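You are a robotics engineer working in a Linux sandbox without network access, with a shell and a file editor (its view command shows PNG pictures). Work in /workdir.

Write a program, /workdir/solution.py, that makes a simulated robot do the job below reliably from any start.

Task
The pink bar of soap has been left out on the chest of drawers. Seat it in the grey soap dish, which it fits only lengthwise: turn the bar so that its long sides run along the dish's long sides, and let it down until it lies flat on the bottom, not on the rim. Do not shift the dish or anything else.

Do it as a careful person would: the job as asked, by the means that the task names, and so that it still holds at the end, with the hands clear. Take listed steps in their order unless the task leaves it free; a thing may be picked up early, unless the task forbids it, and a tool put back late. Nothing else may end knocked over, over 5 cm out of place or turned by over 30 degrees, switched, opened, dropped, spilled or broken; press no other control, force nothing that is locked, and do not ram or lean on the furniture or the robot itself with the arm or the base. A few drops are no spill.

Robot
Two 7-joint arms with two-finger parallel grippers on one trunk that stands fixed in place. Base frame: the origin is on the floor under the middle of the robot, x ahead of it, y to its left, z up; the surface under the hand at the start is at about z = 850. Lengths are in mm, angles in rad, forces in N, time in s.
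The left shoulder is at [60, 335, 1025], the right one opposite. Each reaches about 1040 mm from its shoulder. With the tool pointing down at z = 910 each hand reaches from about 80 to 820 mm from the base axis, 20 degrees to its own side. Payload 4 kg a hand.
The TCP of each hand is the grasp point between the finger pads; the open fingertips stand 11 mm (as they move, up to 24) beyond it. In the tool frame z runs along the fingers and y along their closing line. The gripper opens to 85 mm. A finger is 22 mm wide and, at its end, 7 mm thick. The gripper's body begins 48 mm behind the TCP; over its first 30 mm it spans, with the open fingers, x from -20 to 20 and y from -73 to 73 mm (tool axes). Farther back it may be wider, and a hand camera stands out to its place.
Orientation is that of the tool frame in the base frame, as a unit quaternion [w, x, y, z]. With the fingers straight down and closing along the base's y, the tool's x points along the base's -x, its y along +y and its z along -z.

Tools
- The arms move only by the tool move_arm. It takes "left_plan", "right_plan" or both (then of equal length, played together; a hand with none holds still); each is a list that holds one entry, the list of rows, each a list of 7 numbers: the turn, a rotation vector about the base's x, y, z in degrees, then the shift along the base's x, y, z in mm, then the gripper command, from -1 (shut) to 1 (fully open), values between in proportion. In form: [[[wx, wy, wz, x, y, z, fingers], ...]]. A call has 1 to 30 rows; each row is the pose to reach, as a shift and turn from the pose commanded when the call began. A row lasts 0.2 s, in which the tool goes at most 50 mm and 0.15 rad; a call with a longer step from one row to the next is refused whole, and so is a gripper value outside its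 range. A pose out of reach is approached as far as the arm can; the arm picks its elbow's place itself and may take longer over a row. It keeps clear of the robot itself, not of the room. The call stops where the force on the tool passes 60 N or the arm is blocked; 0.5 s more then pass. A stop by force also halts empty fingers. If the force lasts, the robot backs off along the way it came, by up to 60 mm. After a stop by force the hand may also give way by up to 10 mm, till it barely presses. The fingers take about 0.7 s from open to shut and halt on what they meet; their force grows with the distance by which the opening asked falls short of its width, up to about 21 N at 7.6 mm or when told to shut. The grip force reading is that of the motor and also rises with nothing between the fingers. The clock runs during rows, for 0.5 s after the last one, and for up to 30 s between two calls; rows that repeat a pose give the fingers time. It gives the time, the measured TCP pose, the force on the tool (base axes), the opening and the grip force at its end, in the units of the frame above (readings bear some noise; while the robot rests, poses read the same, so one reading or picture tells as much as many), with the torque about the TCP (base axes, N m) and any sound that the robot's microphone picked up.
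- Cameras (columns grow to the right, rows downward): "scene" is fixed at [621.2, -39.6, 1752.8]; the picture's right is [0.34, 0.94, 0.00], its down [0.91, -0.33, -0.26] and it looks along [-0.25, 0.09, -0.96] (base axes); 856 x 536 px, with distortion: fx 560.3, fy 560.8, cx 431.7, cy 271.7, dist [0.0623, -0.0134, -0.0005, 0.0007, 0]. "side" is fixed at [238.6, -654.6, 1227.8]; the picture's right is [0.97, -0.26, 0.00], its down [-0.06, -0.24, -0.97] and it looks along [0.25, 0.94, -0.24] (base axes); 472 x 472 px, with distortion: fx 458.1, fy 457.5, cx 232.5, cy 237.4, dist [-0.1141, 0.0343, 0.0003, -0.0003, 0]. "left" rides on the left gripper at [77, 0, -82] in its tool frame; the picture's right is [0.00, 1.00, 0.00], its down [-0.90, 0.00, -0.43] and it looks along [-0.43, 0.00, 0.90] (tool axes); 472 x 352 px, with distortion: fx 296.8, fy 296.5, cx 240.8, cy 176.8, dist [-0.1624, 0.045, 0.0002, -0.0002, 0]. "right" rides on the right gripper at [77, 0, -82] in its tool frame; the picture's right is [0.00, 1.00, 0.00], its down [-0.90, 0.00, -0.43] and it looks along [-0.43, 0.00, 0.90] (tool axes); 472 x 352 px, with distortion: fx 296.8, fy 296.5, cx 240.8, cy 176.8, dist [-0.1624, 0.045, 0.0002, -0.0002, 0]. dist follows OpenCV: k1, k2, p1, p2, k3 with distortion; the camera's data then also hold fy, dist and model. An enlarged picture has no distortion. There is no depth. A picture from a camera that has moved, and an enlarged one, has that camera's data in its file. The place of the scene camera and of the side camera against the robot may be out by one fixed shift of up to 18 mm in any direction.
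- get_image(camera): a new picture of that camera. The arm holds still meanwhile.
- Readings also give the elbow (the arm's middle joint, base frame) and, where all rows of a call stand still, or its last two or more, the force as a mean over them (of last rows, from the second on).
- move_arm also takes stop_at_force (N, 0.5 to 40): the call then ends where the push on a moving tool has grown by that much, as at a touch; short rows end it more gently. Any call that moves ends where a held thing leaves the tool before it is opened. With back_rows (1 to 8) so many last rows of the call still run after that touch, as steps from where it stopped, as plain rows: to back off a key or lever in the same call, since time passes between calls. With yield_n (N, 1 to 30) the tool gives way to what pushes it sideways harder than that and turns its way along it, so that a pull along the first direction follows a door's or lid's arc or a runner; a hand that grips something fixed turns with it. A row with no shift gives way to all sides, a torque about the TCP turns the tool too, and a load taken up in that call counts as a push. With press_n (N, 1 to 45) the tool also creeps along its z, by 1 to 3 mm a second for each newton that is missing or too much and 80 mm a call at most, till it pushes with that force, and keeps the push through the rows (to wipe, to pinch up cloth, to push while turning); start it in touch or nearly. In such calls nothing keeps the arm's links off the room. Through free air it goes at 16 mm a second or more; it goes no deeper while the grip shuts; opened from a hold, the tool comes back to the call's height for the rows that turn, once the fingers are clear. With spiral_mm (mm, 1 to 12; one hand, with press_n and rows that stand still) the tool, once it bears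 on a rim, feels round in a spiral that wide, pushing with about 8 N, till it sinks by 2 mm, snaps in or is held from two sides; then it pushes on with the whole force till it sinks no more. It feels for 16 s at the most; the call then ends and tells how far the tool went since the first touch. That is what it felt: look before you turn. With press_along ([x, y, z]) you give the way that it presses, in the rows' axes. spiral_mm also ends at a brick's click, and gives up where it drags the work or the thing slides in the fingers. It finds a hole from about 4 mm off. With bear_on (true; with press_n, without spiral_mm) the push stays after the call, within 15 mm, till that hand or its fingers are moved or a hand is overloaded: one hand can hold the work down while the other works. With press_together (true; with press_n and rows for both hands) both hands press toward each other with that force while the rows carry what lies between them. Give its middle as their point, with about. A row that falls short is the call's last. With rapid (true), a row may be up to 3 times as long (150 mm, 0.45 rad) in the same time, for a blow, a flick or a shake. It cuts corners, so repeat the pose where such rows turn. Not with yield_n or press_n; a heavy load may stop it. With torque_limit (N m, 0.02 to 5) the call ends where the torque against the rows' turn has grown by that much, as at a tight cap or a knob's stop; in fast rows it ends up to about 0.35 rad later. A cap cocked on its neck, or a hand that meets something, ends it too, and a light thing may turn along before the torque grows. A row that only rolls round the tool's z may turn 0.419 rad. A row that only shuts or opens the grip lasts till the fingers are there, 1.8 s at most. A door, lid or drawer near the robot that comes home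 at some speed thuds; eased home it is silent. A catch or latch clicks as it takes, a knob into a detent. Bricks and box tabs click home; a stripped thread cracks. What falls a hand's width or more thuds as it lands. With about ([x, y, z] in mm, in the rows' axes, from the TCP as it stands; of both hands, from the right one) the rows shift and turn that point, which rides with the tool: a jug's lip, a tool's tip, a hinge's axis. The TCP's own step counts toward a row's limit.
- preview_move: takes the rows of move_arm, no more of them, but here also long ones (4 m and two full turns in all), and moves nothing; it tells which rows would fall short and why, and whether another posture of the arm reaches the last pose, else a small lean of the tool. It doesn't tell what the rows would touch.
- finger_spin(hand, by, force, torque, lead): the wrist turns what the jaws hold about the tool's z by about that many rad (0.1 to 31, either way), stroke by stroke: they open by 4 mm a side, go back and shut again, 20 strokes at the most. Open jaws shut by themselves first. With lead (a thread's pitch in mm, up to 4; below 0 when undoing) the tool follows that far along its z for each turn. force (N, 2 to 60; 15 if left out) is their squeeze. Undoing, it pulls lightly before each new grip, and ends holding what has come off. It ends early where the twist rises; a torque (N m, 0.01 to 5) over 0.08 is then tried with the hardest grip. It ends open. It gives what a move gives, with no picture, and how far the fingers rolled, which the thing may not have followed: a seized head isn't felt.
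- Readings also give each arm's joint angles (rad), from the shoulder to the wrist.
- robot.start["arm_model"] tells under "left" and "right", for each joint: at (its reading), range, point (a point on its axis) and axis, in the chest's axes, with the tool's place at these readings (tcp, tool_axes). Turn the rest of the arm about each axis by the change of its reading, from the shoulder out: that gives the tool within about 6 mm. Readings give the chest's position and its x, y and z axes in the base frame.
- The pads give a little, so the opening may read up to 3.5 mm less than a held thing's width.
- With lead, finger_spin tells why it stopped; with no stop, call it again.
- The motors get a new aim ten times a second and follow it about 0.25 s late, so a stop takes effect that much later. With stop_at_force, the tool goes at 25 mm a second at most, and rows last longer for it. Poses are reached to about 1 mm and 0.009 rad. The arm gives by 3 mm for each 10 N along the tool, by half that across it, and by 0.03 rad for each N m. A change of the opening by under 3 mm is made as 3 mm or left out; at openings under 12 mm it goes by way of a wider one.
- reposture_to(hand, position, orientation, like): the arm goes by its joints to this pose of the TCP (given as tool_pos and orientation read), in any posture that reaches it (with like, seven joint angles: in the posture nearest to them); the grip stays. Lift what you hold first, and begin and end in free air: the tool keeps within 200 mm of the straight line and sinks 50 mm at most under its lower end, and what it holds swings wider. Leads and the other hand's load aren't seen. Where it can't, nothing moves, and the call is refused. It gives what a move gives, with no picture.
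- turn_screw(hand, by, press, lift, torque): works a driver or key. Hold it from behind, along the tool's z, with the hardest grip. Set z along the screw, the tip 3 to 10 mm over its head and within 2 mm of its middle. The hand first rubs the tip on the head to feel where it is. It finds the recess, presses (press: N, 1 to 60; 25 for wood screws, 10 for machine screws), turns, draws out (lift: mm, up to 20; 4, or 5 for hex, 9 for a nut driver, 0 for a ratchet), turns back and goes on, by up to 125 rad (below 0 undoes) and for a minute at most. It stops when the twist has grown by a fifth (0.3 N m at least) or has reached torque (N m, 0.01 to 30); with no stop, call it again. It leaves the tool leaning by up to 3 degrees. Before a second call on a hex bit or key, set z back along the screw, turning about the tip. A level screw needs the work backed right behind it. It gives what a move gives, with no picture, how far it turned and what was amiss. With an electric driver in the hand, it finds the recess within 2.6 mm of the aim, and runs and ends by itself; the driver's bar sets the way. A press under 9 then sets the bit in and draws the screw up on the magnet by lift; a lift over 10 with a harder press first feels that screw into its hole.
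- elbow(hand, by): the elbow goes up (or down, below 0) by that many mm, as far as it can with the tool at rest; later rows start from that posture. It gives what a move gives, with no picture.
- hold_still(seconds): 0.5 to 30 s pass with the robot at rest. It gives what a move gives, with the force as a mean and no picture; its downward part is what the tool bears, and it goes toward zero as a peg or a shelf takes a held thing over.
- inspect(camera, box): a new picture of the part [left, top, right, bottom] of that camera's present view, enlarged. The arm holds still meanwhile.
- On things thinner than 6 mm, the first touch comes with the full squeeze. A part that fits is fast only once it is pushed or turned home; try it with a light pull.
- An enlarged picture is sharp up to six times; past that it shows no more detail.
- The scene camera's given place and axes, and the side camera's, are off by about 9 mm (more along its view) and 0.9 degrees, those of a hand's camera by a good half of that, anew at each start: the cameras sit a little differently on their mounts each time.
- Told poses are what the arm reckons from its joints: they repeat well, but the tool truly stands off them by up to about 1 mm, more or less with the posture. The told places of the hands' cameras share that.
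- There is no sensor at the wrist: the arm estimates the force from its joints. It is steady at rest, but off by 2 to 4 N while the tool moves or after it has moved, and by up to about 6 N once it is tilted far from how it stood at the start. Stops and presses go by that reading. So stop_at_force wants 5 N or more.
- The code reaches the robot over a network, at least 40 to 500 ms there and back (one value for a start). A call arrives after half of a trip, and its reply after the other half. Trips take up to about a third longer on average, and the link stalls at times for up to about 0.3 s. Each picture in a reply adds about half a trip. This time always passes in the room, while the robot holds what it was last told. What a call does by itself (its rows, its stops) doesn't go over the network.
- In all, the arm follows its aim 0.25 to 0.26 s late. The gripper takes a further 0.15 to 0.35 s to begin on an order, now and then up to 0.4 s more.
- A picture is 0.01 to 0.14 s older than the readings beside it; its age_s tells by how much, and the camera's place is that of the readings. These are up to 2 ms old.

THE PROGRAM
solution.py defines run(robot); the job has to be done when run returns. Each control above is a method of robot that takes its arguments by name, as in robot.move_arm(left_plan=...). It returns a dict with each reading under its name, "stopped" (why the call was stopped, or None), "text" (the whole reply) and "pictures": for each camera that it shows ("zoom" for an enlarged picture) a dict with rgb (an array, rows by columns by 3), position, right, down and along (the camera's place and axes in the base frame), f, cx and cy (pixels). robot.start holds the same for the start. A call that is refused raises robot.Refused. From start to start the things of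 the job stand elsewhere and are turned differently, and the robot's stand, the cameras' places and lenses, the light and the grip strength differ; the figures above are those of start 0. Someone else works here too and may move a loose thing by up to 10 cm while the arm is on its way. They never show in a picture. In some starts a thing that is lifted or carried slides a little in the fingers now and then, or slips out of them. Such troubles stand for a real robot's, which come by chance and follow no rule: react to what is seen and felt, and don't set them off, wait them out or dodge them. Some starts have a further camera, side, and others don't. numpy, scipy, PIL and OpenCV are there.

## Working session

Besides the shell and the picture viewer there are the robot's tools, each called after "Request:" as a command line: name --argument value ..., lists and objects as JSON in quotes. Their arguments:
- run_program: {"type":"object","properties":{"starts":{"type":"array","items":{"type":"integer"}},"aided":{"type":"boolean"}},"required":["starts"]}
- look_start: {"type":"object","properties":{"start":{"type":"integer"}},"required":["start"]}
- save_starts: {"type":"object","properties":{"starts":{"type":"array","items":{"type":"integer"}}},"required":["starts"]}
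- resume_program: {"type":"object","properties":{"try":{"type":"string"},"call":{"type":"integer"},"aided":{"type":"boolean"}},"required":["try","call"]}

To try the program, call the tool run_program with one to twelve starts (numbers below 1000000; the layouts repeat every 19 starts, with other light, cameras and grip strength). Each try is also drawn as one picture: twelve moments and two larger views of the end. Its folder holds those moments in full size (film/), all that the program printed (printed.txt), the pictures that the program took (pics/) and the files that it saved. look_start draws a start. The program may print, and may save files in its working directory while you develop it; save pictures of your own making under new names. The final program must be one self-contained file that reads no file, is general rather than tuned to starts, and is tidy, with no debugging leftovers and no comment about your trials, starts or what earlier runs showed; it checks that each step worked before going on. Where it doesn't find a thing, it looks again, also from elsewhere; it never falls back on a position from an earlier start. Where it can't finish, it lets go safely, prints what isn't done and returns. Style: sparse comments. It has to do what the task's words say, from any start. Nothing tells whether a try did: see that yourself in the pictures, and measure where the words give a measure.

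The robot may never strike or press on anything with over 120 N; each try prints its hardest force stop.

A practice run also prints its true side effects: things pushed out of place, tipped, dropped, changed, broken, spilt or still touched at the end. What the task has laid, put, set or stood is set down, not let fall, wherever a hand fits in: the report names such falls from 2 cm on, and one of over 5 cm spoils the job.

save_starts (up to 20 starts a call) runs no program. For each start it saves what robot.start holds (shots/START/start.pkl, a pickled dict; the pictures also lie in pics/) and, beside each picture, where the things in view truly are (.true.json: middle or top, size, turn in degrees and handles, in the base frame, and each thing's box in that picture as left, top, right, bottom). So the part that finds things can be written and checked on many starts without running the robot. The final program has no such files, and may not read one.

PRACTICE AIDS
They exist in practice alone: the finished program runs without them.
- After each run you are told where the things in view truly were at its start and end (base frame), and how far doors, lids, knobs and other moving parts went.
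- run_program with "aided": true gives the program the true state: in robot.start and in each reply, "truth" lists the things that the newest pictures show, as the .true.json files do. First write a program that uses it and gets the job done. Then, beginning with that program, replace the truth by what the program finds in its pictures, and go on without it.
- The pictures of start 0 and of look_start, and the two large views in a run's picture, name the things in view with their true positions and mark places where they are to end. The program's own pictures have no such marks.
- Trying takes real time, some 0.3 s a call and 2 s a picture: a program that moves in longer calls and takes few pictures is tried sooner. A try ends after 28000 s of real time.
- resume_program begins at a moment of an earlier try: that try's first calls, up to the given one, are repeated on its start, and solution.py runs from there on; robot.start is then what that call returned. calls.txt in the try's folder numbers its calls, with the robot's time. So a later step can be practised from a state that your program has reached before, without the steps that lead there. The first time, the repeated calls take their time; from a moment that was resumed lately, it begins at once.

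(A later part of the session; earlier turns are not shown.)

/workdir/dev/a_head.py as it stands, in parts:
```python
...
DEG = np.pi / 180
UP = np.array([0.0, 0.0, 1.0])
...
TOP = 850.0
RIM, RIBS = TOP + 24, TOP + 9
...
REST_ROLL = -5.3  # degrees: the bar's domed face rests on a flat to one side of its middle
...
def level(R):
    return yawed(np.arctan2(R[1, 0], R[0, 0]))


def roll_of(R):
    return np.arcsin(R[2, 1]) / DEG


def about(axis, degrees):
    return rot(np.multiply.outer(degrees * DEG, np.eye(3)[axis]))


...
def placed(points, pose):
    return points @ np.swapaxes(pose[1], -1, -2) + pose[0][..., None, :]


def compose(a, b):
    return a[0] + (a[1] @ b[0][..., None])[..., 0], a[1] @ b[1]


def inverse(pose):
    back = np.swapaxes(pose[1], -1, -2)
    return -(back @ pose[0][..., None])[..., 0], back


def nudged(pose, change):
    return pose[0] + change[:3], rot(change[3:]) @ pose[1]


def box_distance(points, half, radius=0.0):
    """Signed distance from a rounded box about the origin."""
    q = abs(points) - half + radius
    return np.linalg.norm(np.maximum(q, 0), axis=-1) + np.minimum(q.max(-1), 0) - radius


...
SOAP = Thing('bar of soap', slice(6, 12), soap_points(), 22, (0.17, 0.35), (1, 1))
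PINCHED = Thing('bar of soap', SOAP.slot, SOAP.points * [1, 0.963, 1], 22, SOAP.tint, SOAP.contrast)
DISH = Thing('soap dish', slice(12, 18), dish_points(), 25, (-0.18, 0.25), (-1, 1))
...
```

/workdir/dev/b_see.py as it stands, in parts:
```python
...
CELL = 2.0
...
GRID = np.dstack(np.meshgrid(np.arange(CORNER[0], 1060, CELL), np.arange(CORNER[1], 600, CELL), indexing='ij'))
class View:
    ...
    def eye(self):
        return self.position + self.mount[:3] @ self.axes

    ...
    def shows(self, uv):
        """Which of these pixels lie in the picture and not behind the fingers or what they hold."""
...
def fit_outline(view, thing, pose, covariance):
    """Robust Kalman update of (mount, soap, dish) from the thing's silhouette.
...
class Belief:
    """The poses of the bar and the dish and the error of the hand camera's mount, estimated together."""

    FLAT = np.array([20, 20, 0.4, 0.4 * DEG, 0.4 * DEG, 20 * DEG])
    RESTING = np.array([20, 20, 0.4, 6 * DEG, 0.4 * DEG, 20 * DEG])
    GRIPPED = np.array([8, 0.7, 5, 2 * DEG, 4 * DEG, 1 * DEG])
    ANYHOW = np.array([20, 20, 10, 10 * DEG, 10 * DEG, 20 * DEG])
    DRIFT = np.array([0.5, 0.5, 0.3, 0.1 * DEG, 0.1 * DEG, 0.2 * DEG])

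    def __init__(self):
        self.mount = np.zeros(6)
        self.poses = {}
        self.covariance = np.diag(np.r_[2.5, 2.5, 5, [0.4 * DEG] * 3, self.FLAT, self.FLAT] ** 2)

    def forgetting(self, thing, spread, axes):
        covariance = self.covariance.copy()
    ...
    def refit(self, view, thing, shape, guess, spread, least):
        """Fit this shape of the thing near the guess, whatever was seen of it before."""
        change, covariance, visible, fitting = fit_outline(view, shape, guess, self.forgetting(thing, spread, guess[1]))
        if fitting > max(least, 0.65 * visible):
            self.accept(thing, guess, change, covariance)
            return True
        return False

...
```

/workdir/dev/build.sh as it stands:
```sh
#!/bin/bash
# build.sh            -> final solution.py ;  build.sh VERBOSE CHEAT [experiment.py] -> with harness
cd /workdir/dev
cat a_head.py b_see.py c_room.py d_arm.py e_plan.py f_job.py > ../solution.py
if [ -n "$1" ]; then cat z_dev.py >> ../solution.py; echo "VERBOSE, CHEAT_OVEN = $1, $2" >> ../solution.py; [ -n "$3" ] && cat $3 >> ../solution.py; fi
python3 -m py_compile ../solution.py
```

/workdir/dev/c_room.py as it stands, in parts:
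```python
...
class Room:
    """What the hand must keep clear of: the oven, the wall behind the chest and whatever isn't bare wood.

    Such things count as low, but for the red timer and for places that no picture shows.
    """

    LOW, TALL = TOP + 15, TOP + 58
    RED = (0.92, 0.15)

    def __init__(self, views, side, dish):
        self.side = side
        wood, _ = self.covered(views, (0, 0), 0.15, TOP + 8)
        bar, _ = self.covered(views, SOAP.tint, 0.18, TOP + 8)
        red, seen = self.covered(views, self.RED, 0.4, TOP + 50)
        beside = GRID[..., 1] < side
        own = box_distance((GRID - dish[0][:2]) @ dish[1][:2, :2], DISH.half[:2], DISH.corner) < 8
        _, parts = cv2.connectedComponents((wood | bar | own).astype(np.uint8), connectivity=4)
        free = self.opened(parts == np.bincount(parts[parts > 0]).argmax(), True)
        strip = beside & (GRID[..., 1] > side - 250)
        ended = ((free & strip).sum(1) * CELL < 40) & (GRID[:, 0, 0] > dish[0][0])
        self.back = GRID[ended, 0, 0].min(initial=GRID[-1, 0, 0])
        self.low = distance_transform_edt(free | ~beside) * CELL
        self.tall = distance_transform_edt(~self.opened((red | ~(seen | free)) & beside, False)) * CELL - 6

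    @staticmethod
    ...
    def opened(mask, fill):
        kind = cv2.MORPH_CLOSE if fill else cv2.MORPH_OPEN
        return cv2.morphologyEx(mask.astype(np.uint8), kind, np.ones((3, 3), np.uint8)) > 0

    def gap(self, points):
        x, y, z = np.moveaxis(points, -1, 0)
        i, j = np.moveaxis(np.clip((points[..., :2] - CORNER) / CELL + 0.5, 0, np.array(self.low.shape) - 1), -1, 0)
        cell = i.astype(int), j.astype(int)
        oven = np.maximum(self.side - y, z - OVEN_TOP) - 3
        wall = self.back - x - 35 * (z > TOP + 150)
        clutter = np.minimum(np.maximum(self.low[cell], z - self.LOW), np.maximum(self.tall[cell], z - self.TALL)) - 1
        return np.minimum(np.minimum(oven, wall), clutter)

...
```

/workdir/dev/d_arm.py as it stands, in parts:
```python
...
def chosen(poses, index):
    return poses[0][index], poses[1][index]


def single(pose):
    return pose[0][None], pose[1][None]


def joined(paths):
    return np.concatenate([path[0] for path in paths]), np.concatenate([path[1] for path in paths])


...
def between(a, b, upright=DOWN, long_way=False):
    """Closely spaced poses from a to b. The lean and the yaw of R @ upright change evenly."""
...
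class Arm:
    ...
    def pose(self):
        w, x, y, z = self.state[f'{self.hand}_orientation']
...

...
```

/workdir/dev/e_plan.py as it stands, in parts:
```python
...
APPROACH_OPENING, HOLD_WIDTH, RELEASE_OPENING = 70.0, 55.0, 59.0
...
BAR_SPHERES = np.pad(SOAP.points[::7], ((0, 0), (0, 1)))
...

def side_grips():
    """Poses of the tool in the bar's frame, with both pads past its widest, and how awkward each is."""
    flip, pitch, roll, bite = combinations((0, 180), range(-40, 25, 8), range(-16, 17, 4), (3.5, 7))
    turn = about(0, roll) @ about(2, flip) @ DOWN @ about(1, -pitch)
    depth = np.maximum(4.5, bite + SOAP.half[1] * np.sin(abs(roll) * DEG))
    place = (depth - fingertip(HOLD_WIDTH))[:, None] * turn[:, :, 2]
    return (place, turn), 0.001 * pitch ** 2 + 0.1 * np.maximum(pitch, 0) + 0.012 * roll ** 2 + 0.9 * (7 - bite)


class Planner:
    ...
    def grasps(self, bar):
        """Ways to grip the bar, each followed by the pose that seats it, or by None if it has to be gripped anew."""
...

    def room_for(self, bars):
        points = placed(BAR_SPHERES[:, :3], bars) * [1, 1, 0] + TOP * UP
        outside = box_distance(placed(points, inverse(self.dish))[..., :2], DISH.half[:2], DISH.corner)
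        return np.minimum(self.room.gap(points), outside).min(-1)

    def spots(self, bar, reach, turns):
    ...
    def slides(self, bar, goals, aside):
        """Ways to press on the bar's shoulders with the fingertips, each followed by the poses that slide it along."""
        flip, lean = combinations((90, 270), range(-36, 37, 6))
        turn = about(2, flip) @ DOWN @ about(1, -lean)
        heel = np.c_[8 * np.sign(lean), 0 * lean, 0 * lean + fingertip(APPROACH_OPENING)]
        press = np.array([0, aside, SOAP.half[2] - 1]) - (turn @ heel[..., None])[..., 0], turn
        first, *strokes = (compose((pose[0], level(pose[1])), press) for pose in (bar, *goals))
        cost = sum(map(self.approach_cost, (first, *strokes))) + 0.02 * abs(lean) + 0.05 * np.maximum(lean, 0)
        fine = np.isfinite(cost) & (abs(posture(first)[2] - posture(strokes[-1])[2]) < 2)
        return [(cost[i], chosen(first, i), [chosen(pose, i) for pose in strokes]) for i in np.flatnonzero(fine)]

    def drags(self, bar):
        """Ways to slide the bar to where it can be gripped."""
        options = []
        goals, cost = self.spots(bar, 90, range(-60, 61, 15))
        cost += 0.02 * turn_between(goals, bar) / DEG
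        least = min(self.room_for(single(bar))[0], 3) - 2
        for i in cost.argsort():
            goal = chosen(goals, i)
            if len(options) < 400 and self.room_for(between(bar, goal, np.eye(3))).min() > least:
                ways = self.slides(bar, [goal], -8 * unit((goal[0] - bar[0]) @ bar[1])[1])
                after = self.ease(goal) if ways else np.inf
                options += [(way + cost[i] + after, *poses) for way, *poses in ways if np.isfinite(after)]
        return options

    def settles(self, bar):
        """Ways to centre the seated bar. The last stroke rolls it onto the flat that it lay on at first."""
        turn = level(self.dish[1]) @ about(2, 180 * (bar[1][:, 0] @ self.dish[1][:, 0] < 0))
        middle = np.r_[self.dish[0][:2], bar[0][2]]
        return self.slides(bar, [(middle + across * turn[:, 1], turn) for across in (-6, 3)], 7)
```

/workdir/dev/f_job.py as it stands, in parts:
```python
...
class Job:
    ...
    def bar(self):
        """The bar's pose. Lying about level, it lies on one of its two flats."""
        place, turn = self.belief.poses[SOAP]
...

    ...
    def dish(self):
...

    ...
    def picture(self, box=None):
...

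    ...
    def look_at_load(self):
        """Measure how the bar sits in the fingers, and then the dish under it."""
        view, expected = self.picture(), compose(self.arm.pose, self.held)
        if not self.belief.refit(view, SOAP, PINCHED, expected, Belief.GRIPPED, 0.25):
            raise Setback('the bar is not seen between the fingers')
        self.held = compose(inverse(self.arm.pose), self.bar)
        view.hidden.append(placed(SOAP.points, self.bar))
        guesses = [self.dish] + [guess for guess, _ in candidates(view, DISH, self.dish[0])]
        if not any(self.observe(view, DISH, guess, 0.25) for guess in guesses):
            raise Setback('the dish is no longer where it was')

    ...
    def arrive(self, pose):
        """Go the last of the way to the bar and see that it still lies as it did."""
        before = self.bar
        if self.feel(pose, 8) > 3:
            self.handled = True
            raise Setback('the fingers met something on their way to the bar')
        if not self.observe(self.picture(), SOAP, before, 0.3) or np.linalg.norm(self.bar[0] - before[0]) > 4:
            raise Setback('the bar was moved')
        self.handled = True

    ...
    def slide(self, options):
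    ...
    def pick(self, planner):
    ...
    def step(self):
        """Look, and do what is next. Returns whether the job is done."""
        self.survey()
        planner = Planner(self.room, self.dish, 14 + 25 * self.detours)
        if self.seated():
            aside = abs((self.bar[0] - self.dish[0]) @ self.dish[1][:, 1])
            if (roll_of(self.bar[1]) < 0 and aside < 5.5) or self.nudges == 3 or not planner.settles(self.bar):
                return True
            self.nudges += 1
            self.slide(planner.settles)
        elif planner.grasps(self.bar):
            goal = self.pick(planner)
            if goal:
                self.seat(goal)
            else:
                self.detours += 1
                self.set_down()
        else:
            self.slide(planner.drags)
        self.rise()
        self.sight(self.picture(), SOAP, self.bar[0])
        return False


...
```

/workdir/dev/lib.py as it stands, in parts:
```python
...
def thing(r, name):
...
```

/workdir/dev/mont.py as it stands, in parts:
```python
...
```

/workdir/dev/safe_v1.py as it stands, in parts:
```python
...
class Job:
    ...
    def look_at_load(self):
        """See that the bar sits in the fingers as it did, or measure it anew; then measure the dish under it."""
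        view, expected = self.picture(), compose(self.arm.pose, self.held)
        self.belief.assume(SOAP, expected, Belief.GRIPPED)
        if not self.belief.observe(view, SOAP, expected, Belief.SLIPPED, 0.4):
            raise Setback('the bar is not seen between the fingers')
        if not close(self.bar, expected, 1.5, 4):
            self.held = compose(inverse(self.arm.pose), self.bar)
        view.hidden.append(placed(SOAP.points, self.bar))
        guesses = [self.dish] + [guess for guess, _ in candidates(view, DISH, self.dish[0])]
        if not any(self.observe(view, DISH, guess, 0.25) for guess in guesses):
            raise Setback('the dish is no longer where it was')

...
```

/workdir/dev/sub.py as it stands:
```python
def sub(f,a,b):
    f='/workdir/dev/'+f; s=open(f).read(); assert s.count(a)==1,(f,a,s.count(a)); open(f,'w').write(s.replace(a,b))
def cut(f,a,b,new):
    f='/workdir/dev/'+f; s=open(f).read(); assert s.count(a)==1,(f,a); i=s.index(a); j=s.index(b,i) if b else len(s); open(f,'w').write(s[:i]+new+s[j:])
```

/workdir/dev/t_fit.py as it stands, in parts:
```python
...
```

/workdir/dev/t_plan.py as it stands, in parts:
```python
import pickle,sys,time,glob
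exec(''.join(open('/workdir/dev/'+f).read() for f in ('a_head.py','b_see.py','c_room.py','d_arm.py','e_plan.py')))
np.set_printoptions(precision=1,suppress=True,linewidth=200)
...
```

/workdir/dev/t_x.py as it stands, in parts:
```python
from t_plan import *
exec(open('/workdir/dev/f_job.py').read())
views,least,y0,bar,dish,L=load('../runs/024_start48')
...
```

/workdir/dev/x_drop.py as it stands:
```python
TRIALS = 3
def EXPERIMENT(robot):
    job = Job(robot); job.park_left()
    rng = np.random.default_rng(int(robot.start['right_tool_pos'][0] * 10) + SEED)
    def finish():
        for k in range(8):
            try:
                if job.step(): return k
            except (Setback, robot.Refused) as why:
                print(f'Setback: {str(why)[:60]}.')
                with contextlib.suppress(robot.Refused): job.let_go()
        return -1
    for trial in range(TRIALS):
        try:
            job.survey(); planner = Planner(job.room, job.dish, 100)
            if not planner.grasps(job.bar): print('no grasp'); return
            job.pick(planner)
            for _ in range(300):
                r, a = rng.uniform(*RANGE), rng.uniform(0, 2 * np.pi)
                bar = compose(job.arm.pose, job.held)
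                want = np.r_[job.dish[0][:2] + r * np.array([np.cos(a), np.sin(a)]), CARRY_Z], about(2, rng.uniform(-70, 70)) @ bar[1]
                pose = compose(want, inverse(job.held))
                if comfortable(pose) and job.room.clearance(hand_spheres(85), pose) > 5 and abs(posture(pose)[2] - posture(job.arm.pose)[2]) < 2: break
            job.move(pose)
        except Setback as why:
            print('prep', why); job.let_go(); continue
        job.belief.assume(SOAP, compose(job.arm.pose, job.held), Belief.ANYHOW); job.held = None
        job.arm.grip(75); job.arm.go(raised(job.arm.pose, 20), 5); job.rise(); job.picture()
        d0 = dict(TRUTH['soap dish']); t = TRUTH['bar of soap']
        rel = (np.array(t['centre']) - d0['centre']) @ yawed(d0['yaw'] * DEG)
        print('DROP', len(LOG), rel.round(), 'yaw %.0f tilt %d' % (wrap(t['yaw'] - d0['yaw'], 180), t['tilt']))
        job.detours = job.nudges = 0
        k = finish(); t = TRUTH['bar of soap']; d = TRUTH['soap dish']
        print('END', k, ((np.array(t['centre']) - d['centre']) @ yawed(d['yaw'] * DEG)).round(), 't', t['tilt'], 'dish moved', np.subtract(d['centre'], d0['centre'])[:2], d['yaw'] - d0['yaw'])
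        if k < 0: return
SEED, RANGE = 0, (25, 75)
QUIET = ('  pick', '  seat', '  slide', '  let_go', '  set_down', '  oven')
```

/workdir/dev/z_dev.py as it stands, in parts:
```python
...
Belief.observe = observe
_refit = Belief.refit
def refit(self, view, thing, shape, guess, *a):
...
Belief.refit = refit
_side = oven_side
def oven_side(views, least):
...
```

```bash
cd /workdir/dev; python3 - <<'E'
from sub import *
cut('b_see.py', "    DRIFT = np.array", None, '''    DRIFT = np.array([0.5, 0.5, 0.5, 1 * DEG, 1 * DEG, 0.2 * DEG])

    def __init__(self):
        self.mount = np.zeros(6)
        self.poses = {}
        self.covariance = np.diag(np.r_[2.5, 2.5, 5, [0.4 * DEG] * 3, self.FLAT, self.FLAT] ** 2)

    def widened(self, thing, spread, axes, forget=True):
        """The covariance with this spread, along the thing's own axes, added to what is known of it or in its place."""
        covariance = self.covariance.copy()
        if forget:
            covariance[thing.slot] = covariance[:, thing.slot] = 0
        turn = np.kron(np.eye(2), axes)
        covariance[thing.slot, thing.slot] += turn @ np.diag(spread ** 2) @ turn.T
        return covariance

    def assume(self, thing, pose, spread):
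        self.poses[thing], self.covariance = pose, self.widened(thing, spread, pose[1])

    def observe(self, view, thing, guess, spread, least=0.55, shape=None):
        """Fit the thing near the guess. If it is where it was before, join the two sightings."""
        fits, shape, before = [], shape or thing, self.poses.get(thing)
        change, covariance, visible, fitting = fit_outline(view, shape, guess, self.widened(thing, spread, guess[1]))
        if fitting > max(least, 0.6 * visible):
            fits.append((fitting - 0.1, guess, change, covariance))
        if before and np.linalg.norm(before[0] - guess[0]) < 30:
            prior = self.widened(thing, np.minimum(spread / 8, self.DRIFT), before[1], forget=False)
            change, covariance, visible, fitting = fit_outline(view, shape, before, prior)
            if fitting > max(least / 2, 0.6 * visible) and change @ np.linalg.solve(prior, change) < 25:
                fits.append((fitting, before, change, covariance))
        if fits:
            _, self.poses[thing], change, self.covariance = max(fits, key=lambda fit: fit[0])
            self.poses = {other: nudged(pose, change[other.slot]) for other, pose in self.poses.items()}
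            self.mount += change[:6]
        return bool(fits)

''')
sub('f_job.py', "        if not self.belief.refit(view, SOAP, PINCHED, expected, Belief.GRIPPED, 0.25):", "        self.belief.assume(SOAP, expected, Belief.GRIPPED)\n        if not self.belief.observe(view, SOAP, expected, Belief.GRIPPED, 0.3, PINCHED):")
cut('z_dev.py', "_refit = Belief.refit", "_side = oven_side", "")
sub('f_job.py', "        if not self.observe(self.picture(), SOAP, before, 0.3) or np.linalg.norm(self.bar[0] - before[0]) > 4:\n",
 "        seen = self.belief.observe(self.picture(), SOAP, before, Belief.FLAT, 0.3)\n        if not seen or np.linalg.norm(self.bar[0] - before[0]) > 4:\n")
sub('f_job.py', "            self.slide(planner.drags)", "            self.slide(planner.settles if planner.from_dish(self.bar[0][None]) < -10 else planner.drags)")
sub('e_plan.py', '''    def room_for(self, bars):
        points = placed(BAR_SPHERES[:, :3], bars) * [1, 1, 0] + TOP * UP
        outside = box_distance(placed(points, inverse(self.dish))[..., :2], DISH.half[:2], DISH.corner)
        return np.minimum(self.room.gap(points), outside).min(-1)
''', '''    def from_dish(self, points):
        return box_distance(placed(points, inverse(self.dish))[..., :2], DISH.half[:2], DISH.corner).min(-1)

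    def room_for(self, bars):
        points = placed(BAR_SPHERES[:, :3], bars) * [1, 1, 0] + TOP * UP
        return np.minimum(self.room.gap(points).min(-1), self.from_dish(points))
''')
sub('e_plan.py', "        first, *strokes = (compose((pose[0], level(pose[1])), press) for pose in (bar, *goals))\n",
 "        first, *strokes = (compose(unrolled(pose), press) for pose in (bar, *goals))\n")
sub('e_plan.py', "def side_grips():", '''def unrolled(bar):
    return bar[0], bar[1] @ about(0, -np.clip(roll_of(bar[1]), REST_ROLL, -REST_ROLL))


def side_grips():''')
sub('e_plan.py', '''        least = min(self.room_for(single(bar))[0], 3) - 2
        for i in cost.argsort():
            goal = chosen(goals, i)
            if len(options) < 400 and self.room_for(between(bar, goal, np.eye(3))).min() > least:
''', '''        for i in cost.argsort():
            if len(options) > 400:
                break
            goal = chosen(goals, i)
            room = self.room_for(joined([single(bar), between(bar, goal, np.eye(3))]))
            if (room > np.minimum(np.maximum.accumulate(room), 3) - 2).all():
''')
sub('e_plan.py', "middle = np.r_[self.dish[0][:2], bar[0][2]]", "middle = np.r_[self.dish[0][:2], RIBS + SOAP.half[2]]")
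sub('e_plan.py', "Ways to centre the seated bar.", "Ways to centre the bar in the dish.")
sub('c_room.py', '''    Such things count as low, but for the red timer and for places that no picture shows.
    """

    LOW, TALL = TOP + 15, TOP + 58
''', '''    Such things count as low trays with a rim, but for the red timer and for places that no picture shows.
    """

    HEIGHTS = TOP + np.array([10, 15, 58])
''')
sub('c_room.py', '''        self.low = distance_transform_edt(free | ~beside) * CELL
        self.tall = distance_transform_edt(~self.opened((red | ~(seen | free)) & beside, False)) * CELL - 6
''', '''        low = beside & ~free
        rims = low & (distance_transform_edt(~free | bar) * CELL < 18)
        tall = self.opened((red | ~(seen | free)) & beside, False)
        self.distances = np.dstack([distance_transform_edt(~mask) for mask in (low, rims, tall)]) * CELL - [0, 0, 6]
''')
sub('c_room.py', "np.array(self.low.shape) - 1), -1, 0)\n        cell = i.astype(int), j.astype(int)\n", "np.array(GRID.shape[:2]) - 1), -1, 0)\n")
sub('c_room.py', "np.minimum(np.maximum(self.low[cell], z - self.LOW), np.maximum(self.tall[cell], z - self.TALL)) - 1", "np.maximum(self.distances[i.astype(int), j.astype(int)], z[..., None] - self.HEIGHTS).min(-1) - 1")
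E
cat t_map.py; cd ..; python3 dev/t_plan.py runs/015_start29 runs/012_start0 runs/012_start7 runs/013_start8
```

```text
import sys; sys.path.insert(0,'dev')
from t_plan import *
from mont import mont
ims=[]
for r in sys.argv[1:]:
    views,least,y0,bar,dish,L=load(r); room=Room(views,y0,dish)
    T={t['name']:t for l in L[:8] for t in l['truth'] or []}; x0=T['mini oven temperature dial']['centre'][0]+15
    acc=np.zeros(GRID.shape[:2]+(3,)); n=np.zeros(GRID.shape[:2])
    for v in views:
        im,seen=v.plan_view(np.exp(v.logs)-12,TOP); acc+=im*seen[...,None]; n+=seen
    im=np.ascontiguousarray((acc/np.maximum(n,1)[...,None])[...,::-1].astype(np.uint8))
    edge=(room.low>0)^(cv2.erode((room.low>0).astype(np.uint8),np.ones((3,3)))>0); im[edge]=(0,255,0)
    im[room.tall<=0]=(0,0,255)
    im[int(min(room.back-150,848)/2)]=(255,0,0); im[min(int((x0+435-150)/2)-1,424),::4]=(0,255,255)
    im=im[40:,50:450]; cv2.putText(im,r[5:],(5,20),0,.6,(255,255,255),2); ims.append(im); print(r,x0+435,room.back)
cv2.imwrite('dev/m.png',mont(ims,min(len(ims),4 if len(ims)>6 else 3),(400,385)))
runs/015_start29 back 778.0 grasps 52 direct 52 ease 4.2 seat min 0.6 1.9s best direct True rests 152 [423.1 155.9 865. ] 130 ease 2.8 1.5s
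runs/012_start0 back 828.0 grasps 0 direct 0 ease inf seat min 0.6 1.7s drags 280 10.5 [ -3.9 -11.2  -0.1] 45 2.9s
runs/012_start7 back 826.0 grasps 0 direct 0 ease inf seat min 0.0 1.8s drags 403 6.6 [ 77.7 -50.4   0.2] 15 4.5s
runs/013_start8 back 832.0 grasps 0 direct 0 ease inf seat min 0.6 1.7s drags 302 6.7 [ 20.  -37.7   0.3] 3 5.9s
```

```bash
cd /workdir; for s in 25 44 28; do grep -A22 -m1 '^END' runs/026_start$s/full.txt | grep -v 'dish err' | cut -c1-150 | tail -9; echo; done
```

```text
      mv 112 107.9 [658.1, 145.1, 890.6] [2.3, -0.6, 1.4] 69.9  q7 1.06/1.01
    right113 soap err [-1.4  0.1  1.1] -0.2 roll -5.1 pitch 0.1 /0 z 874
      mv 114 110.0 [657.4, 145.5, 892.2] [0.9, 0.6, 2.3] 53.1  q7 1.07/1.01
    # held true [-1.1  0.1 18. ] est [-0.4 -0.  17.7] [660 149 901] y90 t0 dish [658 149 862] y90 t0
      mv 115 111.3 [658.1, 145.0, 918.5] [1.3, -0.5, -1.7] 53.1  q7 1.04/1.00
  pick t111 w 53.1 [660 149 901] y90 t0 [658 149 862] y90 t0
    # held true [-0.6  0.7 18.5] est [-0.4 -0.  17.7] [644 175 902] y82 t0 dish [658 149 862] y90 t0
      mv 117 112.8 [640.9, 170.8, 919.8] [0.2, 0.5, -0.1] 53.1  q7 0.86/0.79
      mv 118 114.2 [640.8, 171.0, 919.9] [0.0, 0.5, 1.1] 75.6  q7 0.86/0.79

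      mv 117 107.8 [663.9, 144.5, 889.9] [-0.2, 1.7, 0.5] 70.3  q7 1.06/1.02
    right118 soap err [ 0.4 -0.   0.9] 0.3 roll -5.8 pitch -0.3 /0 z 874
      mv 119 109.6 [664.7, 144.5, 892.5] [-1.4, 1.5, 2.0] 53.2  q7 1.06/1.02
    # held true [-0.8  0.1 19. ] est [-0.7 -0.  18.1] [666 149 900] y90 t0 dish [661 150 862] y90 t0
      mv 120 111.0 [664.3, 144.4, 918.4] [0.2, -0.1, -2.5] 53.2  q7 1.04/1.00
  pick t111 w 53.2 [666 149 900] y90 t0 [661 150 862] y90 t0
    # held true [-1.3 -0.5 18.4] est [-0.7 -0.  18.1] [639 163 903] y97 t0 dish [661 150 862] y90 t0
      mv 122 112.4 [638.3, 159.0, 921.0] [-1.2, -0.2, -1.9] 53.2  q7 1.13/1.09
      mv 123 113.5 [638.4, 159.1, 921.0] [-1.0, -0.3, -1.0] 75.6  q7 1.13/1.09

      mv 116 164.7 [649.8, -50.6, 889.4] [-1.1, 1.3, 0.9] 70.4  q7 1.19/1.14
    right117 soap err [-0.8 -0.4 -0.1] 0.1 roll -4.2 pitch -0.3 /0 z 874
      mv 118 167.5 [650.0, -50.8, 889.7] [-2.5, 1.6, 0.6] 53.2  q7 1.19/1.14
    # held true [ 0.3  0.3 15.8] est [ 0.4  0.  15.8] [649 -50 903] y-90 t0 dish [652 -50 862] y90 t0
      mv 119 169.2 [650.2, -50.3, 918.8] [-0.4, 1.3, -2.6] 53.2  q7 1.18/1.13
  pick t169 w 53.2 [649 -50 903] y-90 t0 [652 -50 862] y90 t0
    # held true [ 0.5 -0.1 15.3] est [ 0.4  0.  15.8] [666 -77 904] y-121 t0 dish [652 -50 862] y90 t0
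      mv 121 173.0 [667.1, -78.2, 919.2] [-2.0, -0.8, -1.4] 53.2  q7 0.72/0.66
      mv 122 174.5 [666.8, -77.8, 918.9] [-2.2, -0.3, 0.5] 75.6  q7 0.72/0.66
```

```bash
cd /workdir/dev; python3 - <<'E'
from sub import *
sub('x_drop.py', "def EXPERIMENT(robot):\n", "def EXPERIMENT(robot):\n    global APPROACH_OPENING\n")
sub('x_drop.py', "            if not planner.grasps(job.bar): print('no grasp'); return\n            job.pick(planner)\n", "            APPROACH_OPENING = 64.0 if trial else 70.0\n            if not planner.grasps(job.bar): print('no grasp'); return\n            job.pick(planner); APPROACH_OPENING = 70.0\n")
sub('x_drop.py', "print('prep', why);", "APPROACH_OPENING = 70.0; print('prep', why);")
sub('x_drop.py', "TRIALS = 3", "TRIALS = 7")
sub('x_drop.py', "SEED, RANGE = 0, (25, 75)", "SEED, RANGE = 1, (15, 75)")
E
cd ..; dev/build.sh 2 0 x_drop.py; python3 dev/t_plan.py runs/015_start29
```

```text
runs/015_start29 back 778.0 grasps 52 direct 52 ease 4.2 seat min 0.6 1.8s best direct True rests 152 [423.1 155.9 865. ] 130 ease 2.8 1.7s
```

Request:
run_program --starts '[28,52,58,60]' --aided true

```text
start 28: the program ran to its end; ended at 289 s after 194 calls; force stops 0; side effects: none; picture: runs/027_start28/film.png
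truly, at the start (base frame, mm): bar of soap middle [667.0, 71.0, 865.0], turned -17.0 degrees; soap dish middle [652.0, -50.0, 862.0], turned 90.0 degrees; mini oven temperature dial middle [383.0, 208.0, 1042.0], turned to -0.0 degrees (shut 0.0, open 270.0); mini oven timer dial middle [383.0, 208.0, 944.0], turned to 0.0 degrees (shut 0.0, open 270.0); mini oven door middle [397.0, 429.0, 993.0], turned to -0.0 degrees (shut 0.0, open 88.0); polymer clay bear middle [523.0, -85.0, 857.0], turned -100.0 degrees; small baking tin middle [522.0, -50.0, 857.0], turned 90.0 degrees; polymer clay heart middle [521.0, -15.0, 857.0], turned -100.0 degrees
truly, at the end (base frame, mm): bar of soap middle [648.0, -50.0, 874.0], turned 90.0 degrees; soap dish middle [652.0, -50.0, 862.0], turned 90.0 degrees; mini oven door middle [397.0, 429.0, 993.0], turned to -0.0 degrees (shut 0.0, open 88.0); dial middle [722.0, -180.0, 898.0], turned to 0.0 degrees (shut 0.0, open 355.0); mini oven temperature dial middle [383.0, 208.0, 1042.0], turned to -0.0 degrees (shut 0.0, open 270.0); kitchen timer middle [722.0, -180.0, 867.0], turned -90.0 degrees; polymer clay bear middle [523.0, -85.0, 857.0], turned -100.0 degrees; small baking tin middle [522.0, -50.0, 857.0], turned 90.0 degrees; mini oven timer dial middle [383.0, 208.0, 944.0], turned to 0.0 degrees (shut 0.0, open 270.0); polymer clay heart middle [521.0, -15.0, 857.0], turned -100.0 degrees; mini oven cord middle [793.0, 72.0, 890.0]
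truly, parts that move: mini oven temperature dial turns from 0 (shut) to 270 (open) degrees: -0 at the start, -0 to -0 on the way, -0 at the end; mini oven timer dial turns from 0 (shut) to 270 (open) degrees: 0 at the start, 0 to 0 on the way, 0 at the end; mini oven door turns from 0 (shut) to 88 (open) degrees: -0 at the start, -0 to -0 on the way, -0 at the end; dial turns from 0 (shut) to 355 (open) degrees: 0 at the start, 0 to 0 on the way, 0 at the end; top chest drawer slides from 0 (shut) to 393 (open) mm: 0 at the start, 0 to 0 on the way, 0 at the end; second chest drawer slides from 0 (shut) to 393 (open) mm: 0 at the start, 0 to 0 on the way, 0 at the end
DROP 16 [ 15. -91.   3.] yaw -56 tilt 11
END 1 [ 0. -3. 12.] t 0 dish moved [0. 0.] 0.0
DROP 56 [  1. -18.  17.] yaw -7 tilt 15
END 1 [-0.  4. 12.] t 0 dish moved [0. 0.] 0.0
no grasp
cpu 35

start 52: the program ran to its end; ended at 764 s after 575 calls; force stops 0; side effects: none; picture: runs/027_start52/film.png
truly, at the start (base frame, mm): bar of soap middle [506.0, 113.0, 865.0], turned 10.0 degrees; soap dish middle [578.0, -22.0, 862.0], turned -167.0 degrees; mini oven temperature dial middle [333.0, 258.0, 1042.0], turned to -0.0 degrees (shut 0.0, open 270.0); polymer clay bear middle [401.0, -71.0, 857.0], turned -100.0 degrees; dial middle [600.0, -166.0, 898.0], turned to 0.0 degrees (shut 0.0, open 355.0); small baking tin middle [400.0, -36.0, 857.0], turned 90.0 degrees; polymer clay heart middle [399.0, -1.0, 857.0], turned -100.0 degrees; mini oven timer dial middle [333.0, 258.0, 944.0], turned to 0.0 degrees (shut 0.0, open 270.0); kitchen timer middle [600.0, -166.0, 867.0], turned -90.0 degrees; mini oven plug middle [788.0, 50.0, 1050.0], turned -90.0 degrees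; mini oven door middle [347.0, 479.0, 993.0], turned to -0.0 degrees (shut 0.0, open 88.0); mini oven cord middle [743.0, 122.0, 890.0]
truly, at the end (base frame, mm): bar of soap middle [580.0, -24.0, 874.0], turned 13.0 degrees; soap dish middle [578.0, -22.0, 862.0], turned -167.0 degrees; mini oven temperature dial middle [333.0, 258.0, 1042.0], turned to -0.0 degrees (shut 0.0, open 270.0); mini oven door middle [347.0, 479.0, 993.0], turned to -0.0 degrees (shut 0.0, open 88.0); dial middle [600.0, -166.0, 898.0], turned to 0.0 degrees (shut 0.0, open 355.0); kitchen timer middle [600.0, -166.0, 867.0], turned -90.0 degrees; mini oven timer dial middle [333.0, 258.0, 944.0], turned to 0.0 degrees (shut 0.0, open 270.0); polymer clay bear middle [401.0, -71.0, 857.0], turned -100.0 degrees; mini oven plug middle [788.0, 50.0, 1050.0], turned -90.0 degrees; small baking tin middle [400.0, -36.0, 857.0], turned 90.0 degrees; polymer clay heart middle [399.0, -1.0, 857.0], turned -100.0 degrees; plug middle [729.0, -450.0, 873.0], turned -90.0 degrees
truly, parts that move: mini oven temperature dial turns from 0 (shut) to 270 (open) degrees: -0 at the start, -0 to -0 on the way, -0 at the end; dial turns from 0 (shut) to 355 (open) degrees: 0 at the start, 0 to 0 on the way, 0 at the end; mini oven timer dial turns from 0 (shut) to 270 (open) degrees: 0 at the start, 0 to 0 on the way, 0 at the end; mini oven door turns from 0 (shut) to 88 (open) degrees: -0 at the start, -0 to -0 on the way, -0 at the end; top chest drawer slides from 0 (shut) to 393 (open) mm: 0 at the start, 0 to 0 on the way, 0 at the end; second chest drawer slides from 0 (shut) to 393 (open) mm: 0 at the start, 0 to 0 on the way, 0 at the end
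DROP 13 [42. -8. 22.] yaw -44 tilt 19
END 1 [ 0.  2. 12.] t 0 dish moved [0. 0.] 0.0
DROP 54 [-12.  11.  18.] yaw -37 tilt 11
END 1 [ 0.  2. 12.] t 0 dish moved [0. 0.] 0.0
prep stopped in row 6 (right hand): the held thing left the tool; the commanded pose is now the measured one
DROP 107 [-4. 16. 20.] yaw 50 tilt 14
END 1 [-0.  3. 12.] t 0 dish moved [0. 0.] 0.0
DROP 147 [  4. -11.  19.] yaw 59 tilt 16
END 2 [ 0.  1. 12.] t 0 dish moved [0. 0.] 0.0
DROP 202 [ -3. -10.  17.] yaw -25 tilt 19
Setback: stopped in row 13 (right hand): the held thing left the tool.
END 1 [ 1.  5. 12.] t 0 dish moved [0. 0.] 0.0
DROP 239 [23. 39. 27.] yaw -50 tilt 8
END 1 [-1.  2. 12.] t 0 dish moved [0. 0.] 0.0
cpu 96

start 58: the program ran to its end; ended at 779 s after 707 calls; force stops 0; side effects: none; picture: runs/027_start58/film.png
truly, at the start (base frame, mm): bar of soap middle [376.0, 55.0, 865.0], turned 75.0 degrees; soap dish middle [557.0, 0.0, 862.0], turned 143.0 degrees; mini oven temperature dial middle [383.0, 158.0, 1042.0], turned to -0.0 degrees (shut 0.0, open 270.0); mini oven timer dial middle [383.0, 158.0, 944.0], turned to 0.0 degrees (shut 0.0, open 270.0); mini oven door middle [397.0, 379.0, 993.0], turned to -0.0 degrees (shut 0.0, open 88.0); polymer clay bear middle [381.0, -135.0, 857.0], turned -100.0 degrees; small baking tin middle [380.0, -100.0, 857.0], turned 90.0 degrees; polymer clay heart middle [379.0, -65.0, 857.0], turned -100.0 degrees; dial middle [580.0, -230.0, 898.0], turned to 0.0 degrees (shut 0.0, open 355.0); kitchen timer middle [580.0, -230.0, 867.0], turned -90.0 degrees
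truly, at the end (base frame, mm): bar of soap middle [559.0, 1.0, 874.0], turned 146.0 degrees; soap dish middle [562.0, 0.0, 862.0], turned 146.0 degrees; mini oven door middle [397.0, 379.0, 993.0], turned to -0.0 degrees (shut 0.0, open 88.0); dial middle [580.0, -230.0, 898.0], turned to 0.0 degrees (shut 0.0, open 355.0); kitchen timer middle [580.0, -230.0, 867.0], turned -90.0 degrees; mini oven temperature dial middle [383.0, 158.0, 1042.0], turned to -0.0 degrees (shut 0.0, open 270.0); polymer clay bear middle [381.0, -135.0, 857.0], turned -100.0 degrees; small baking tin middle [379.0, -100.0, 857.0], turned 90.0 degrees; polymer clay heart middle [379.0, -65.0, 857.0], turned -100.0 degrees; mini oven plug middle [838.0, -50.0, 1050.0], turned -90.0 degrees; mini oven timer dial middle [383.0, 158.0, 944.0], turned to 0.0 degrees (shut 0.0, open 270.0); mini oven cord middle [793.0, 22.0, 890.0]
truly, parts that move: mini oven temperature dial turns from 0 (shut) to 270 (open) degrees: -0 at the start, -0 to -0 on the way, -0 at the end; mini oven timer dial turns from 0 (shut) to 270 (open) degrees: 0 at the start, 0 to 0 on the way, 0 at the end; mini oven door turns from 0 (shut) to 88 (open) degrees: -0 at the start, -0 to -0 on the way, -0 at the end; dial turns from 0 (shut) to 355 (open) degrees: 0 at the start, 0 to 0 on the way, 0 at the end; top chest drawer slides from 0 (shut) to 393 (open) mm: 0 at the start, 0 to 0 on the way, 0 at the end; second chest drawer slides from 0 (shut) to 393 (open) mm: 0 at the start, 0 to 0 on the way, 0 at the end
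DROP 14 [-24.   3.  18.] yaw -30 tilt 14
END 1 [ 0. -2. 12.] t 0 dish moved [0. 0.] 0.0
DROP 54 [70. 50.  3.] yaw -42 tilt 11
END 2 [ 0. -2. 12.] t 0 dish moved [5. 0.] 4.0
DROP 109 [95. 25.  3.] yaw -68 tilt 11
END 3 [-1. -2. 12.] t 0 dish moved [0. 0.] 0.0
DROP 179 [-16.  43.  27.] yaw -27 tilt 11
END 1 [-1. -4. 12.] t 0 dish moved [0. 0.] 0.0
DROP 219 [-28.   9.  19.] yaw -13 tilt 18
END 1 [ 0. -2. 12.] t 0 dish moved [0. 0.] 0.0
DROP 260 [-25.   3.  18.] yaw -45 tilt 13
END 1 [-0. -5. 12.] t 0 dish moved [0. 0.] 0.0
DROP 300 [-12.  -2.  12.] yaw -8 tilt 11
END 1 [ 3.  1. 12.] t 0 dish moved [0. 0.] -1.0
cpu 118

start 60: the program ran to its end; ended at 732 s after 713 calls; force stops 0; side effects: none; picture: runs/027_start60/film.png
truly, at the start (base frame, mm): bar of soap middle [605.0, 115.0, 865.0], turned -74.0 degrees; soap dish middle [753.0, -148.0, 862.0], turned 149.0 degrees; mini oven temperature dial middle [383.0, 208.0, 1042.0], turned to -0.0 degrees (shut 0.0, open 270.0); mini oven timer dial middle [383.0, 208.0, 944.0], turned to 0.0 degrees (shut 0.0, open 270.0); polymer clay bear middle [421.0, -85.0, 857.0], turned -100.0 degrees; small baking tin middle [420.0, -50.0, 857.0], turned 90.0 degrees; dial middle [620.0, -180.0, 898.0], turned to 0.0 degrees (shut 0.0, open 355.0); polymer clay heart middle [419.0, -15.0, 857.0], turned -100.0 degrees; kitchen timer middle [620.0, -180.0, 867.0], turned -90.0 degrees; mini oven door middle [397.0, 429.0, 993.0], turned to -0.0 degrees (shut 0.0, open 88.0); mini oven plug middle [838.0, 0.0, 1050.0], turned -90.0 degrees; top chest drawer middle [510.0, 200.0, 721.0], slid to 0.0 (shut 0.0, open 393.0); mini oven cord middle [793.0, 72.0, 890.0]
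truly, at the end (base frame, mm): bar of soap middle [747.0, -97.0, 889.0], turned 151.0 degrees; soap dish middle [753.0, -147.0, 862.0], turned 149.0 degrees; dial middle [620.0, -180.0, 898.0], turned to 0.0 degrees (shut 0.0, open 355.0); kitchen timer middle [620.0, -180.0, 867.0], turned -90.0 degrees; mini oven plug middle [838.0, 0.0, 1050.0], turned -90.0 degrees; mini oven cord middle [793.0, 72.0, 890.0]; mini oven door middle [397.0, 429.0, 993.0], turned to -0.0 degrees (shut 0.0, open 88.0); mini oven temperature dial middle [383.0, 208.0, 1042.0], turned to -0.0 degrees (shut 0.0, open 270.0); polymer clay bear middle [421.0, -85.0, 857.0], turned -100.0 degrees; small baking tin middle [420.0, -50.0, 857.0], turned 90.0 degrees; polymer clay heart middle [419.0, -15.0, 857.0], turned -100.0 degrees; mini oven timer dial middle [383.0, 208.0, 944.0], turned to 0.0 degrees (shut 0.0, open 270.0); top chest drawer middle [510.0, 200.0, 721.0], slid to 0.0 (shut 0.0, open 393.0)
truly, parts that move: mini oven temperature dial turns from 0 (shut) to 270 (open) degrees: -0 at the start, -0 to -0 on the way, -0 at the end; mini oven timer dial turns from 0 (shut) to 270 (open) degrees: 0 at the start, 0 to 0 on the way, 0 at the end; dial turns from 0 (shut) to 355 (open) degrees: 0 at the start, 0 to 0 on the way, 0 at the end; mini oven door turns from 0 (shut) to 88 (open) degrees: -0 at the start, -0 to -0 on the way, -0 at the end; top chest drawer slides from 0 (shut) to 393 (open) mm: 0 at the start, 0 to 0 on the way, 0 at the end; second chest drawer slides from 0 (shut) to 393 (open) mm: 0 at the start, 0 to 0 on the way, 0 at the end
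DROP 13 [34. 18. 21.] yaw 68 tilt 19
END 1 [-0. -4. 12.] t 0 dish moved [0. 1.] 0.0
DROP 53 [-6. 10. 12.] yaw 4 tilt 4
END 1 [-2. -5. 12.] t 0 dish moved [0. 0.] 0.0
DROP 92 [12.  0. 12.] yaw -35 tilt 10
END 2 [ 1. -5. 12.] t 0 dish moved [0. 0.] 0.0
DROP 147 [ 2. 15. 19.] yaw -47 tilt 18
Setback: the hand does not fit at the bar.
END 3 [-1. -4. 12.] t 0 dish moved [0. 0.] 0.0
DROP 215 [ 31. -40.  27.] yaw 2 tilt 0
Setback: the bar was moved.
Setback: the bar was moved.
Setback: the bar was moved.
Setback: the bar was moved.
Setback: the bar was moved.
Setback: the bar was moved.
Setback: the bar was moved.
Setback: the bar was moved.
END -1 [ 31. -40.  27.] t 0 dish moved [0. 0.] 0.0
cpu 117
```

```bash
cd /workdir; sed -n '/DROP 215/,$p' runs/027_start60/full.txt | grep -v '# held' | grep -v '   mv' | cut -c1-120 | head -24; sed -n '/DROP 147/,/END/p' runs/027_start60/full.txt | grep -v '# held' | grep -v '   mv' | grep -v 'dish err' | cut -c1-120 | head -24;  T=$(sed -n '/DROP 215/,$p' runs/027_start60/full.txt | grep -E 'soap (err|no)' | head -5 | tail -4 | awk '{print $1}'); python3 dev/t_fit.py runs/027_start60 $T
```

```text
DROP 215 [ 31. -40.  27.] yaw 2 tilt 0
    rightz471 soap err [0.4 0.5 0. ] -0.3 roll -6.3 pitch 0.2 /0 z 889
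    rightz472 dish err [ 0.3  0.2 -0.2] -0.2 roll -0.2 pitch 0.1 /0 z 862
    rightz476 soap err [0.3 0.6 0.2] -0.3 roll -6.0 pitch 0.3 /0 z 889
    rightz477 dish err [ 0.4  0.3 -0.2] -0.2 roll -0.2 pitch 0.1 /0 z 862
    rightz481 soap err [0.2 0.8 0.1] -0.3 roll -6.3 pitch 0.1 /0 z 889
    rightz482 dish err [ 0.5  0.6 -0.2] -0.2 roll -0.2 pitch 0.1 /0 z 862
    rightz487 soap err [10.3 -5.3 -1.6] -0.2 roll -4.0 pitch 12.0 /0 z 889
    rightz492 soap err [ 8.8 -4.3 -1.8] 0.5 roll -4.2 pitch 12.1 /0 z 889
    right495 soap no fit
  pick t537 w 70.3 [747 -97 889] y151 t0 [ 753 -147  862] y149 t0
Setback: the bar was moved.
  let_go t539 w 70.3 [747 -97 889] y151 t0 [ 753 -147  862] y149 t0
    rightz502 soap err [0.4 0.7 0. ] -0.3 roll -6.3 pitch 0.2 /0 z 889
    rightz503 dish err [ 0.5  0.4 -0.2] -0.2 roll -0.2 pitch 0.1 /0 z 862
    rightz507 soap err [0.3 0.7 0.1] -0.3 roll -6.1 pitch 0.3 /0 z 889
    rightz508 dish err [ 0.4  0.4 -0.2] -0.2 roll -0.2 pitch 0.1 /0 z 862
    rightz512 soap err [0.5 1.  0.1] -0.3 roll -6.4 pitch 0.1 /0 z 889
    rightz513 dish err [ 0.6  0.8 -0.2] -0.2 roll -0.2 pitch 0.1 /0 z 862
    rightz518 soap err [10.2 -5.1 -1.4] -0.1 roll -4.0 pitch 11.8 /0 z 889
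    rightz523 soap err [ 9.3 -4.2 -1.6] 0.5 roll -4.2 pitch 12.0 /0 z 889
    right526 soap no fit
  pick t565 w 70.3 [747 -97 889] y151 t0 [ 753 -147  862] y149 t0
Setback: the bar was moved.
DROP 147 [ 2. 15. 19.] yaw -47 tilt 18
    rightz329 soap err [0.3 0.7 0.1] -0.7 roll 6.3 pitch -12.9 /18 z 881
    rightz334 soap err [-0.1  0.7  0.6] -0.9 roll 6.4 pitch -13.2 /18 z 881
    rightz339 soap err [-0.2  0.6  0.6] -0.9 roll 6.1 pitch -13.4 /18 z 881
    rightz345 soap no fit
    rightz346 soap err [-0.8  0.9 -0. ] -0.9 roll 6.3 pitch -13.1 /18 z 881
  pick t379 w 70.3 [ 744 -159  881] y102 t18 [ 753 -147  862] y149 t0
Setback: the hand does not fit at the bar.
  let_go t379 w 70.3 [ 744 -159  881] y102 t18 [ 753 -147  862] y149 t0
    rightz352 soap err [0.2 0.7 0.5] -0.9 roll 6.4 pitch -13.2 /18 z 881
    rightz357 soap err [-0.1  0.7  0.5] -0.9 roll 6.4 pitch -13.2 /18 z 881
    rightz362 soap err [-0.3  0.6  0.5] -0.9 roll 6.1 pitch -13.4 /18 z 881
    rightz368 soap err [-0.5  0.6  0.3] -0.9 roll 6.0 pitch -13.3 /18 z 881
    right371 soap err [-0.5  0.8  0.4] -0.8 roll 6.5 pitch -13.0 /18 z 881
  slide t419 w 70.3 [ 763 -152  874] y127 t0 [ 753 -147  862] y149 t0
    rightz379 soap err [-0.3  0.2  0.5] -0.2 roll -4.1 pitch 0.4 /0 z 874
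    rightz385 soap err [-0.2  0.4  0.9] -0.2 roll -6.3 pitch 0.2 /0 z 874
    rightz390 soap err [-0.2  0.1  0.8] -0.3 roll -6.2 pitch 0.2 /0 z 874
    rightz395 soap err [-0.   0.7  1. ] -0.3 roll -6.0 pitch 0.1 /0 z 874
    rightz401 soap err [-0.3  0.2  0.5] -0.3 roll -6.0 pitch 0.2 /0 z 874
    right404 soap err [-0.4  0.3  0.4] -0.4 roll -6.2 pitch -0.2 /0 z 874
  pick t453 w 53.2 [ 764 -153  900] y127 t1 [ 753 -147  862] y149 t0
    right409 soap err [0.2 0.5 0.1] 0.4 roll -5.3 pitch 1.0 /0 z 903
  seat t464 w 58.8 [ 756 -144  874] y149 t0 [ 753 -147  862] y149 t0
```

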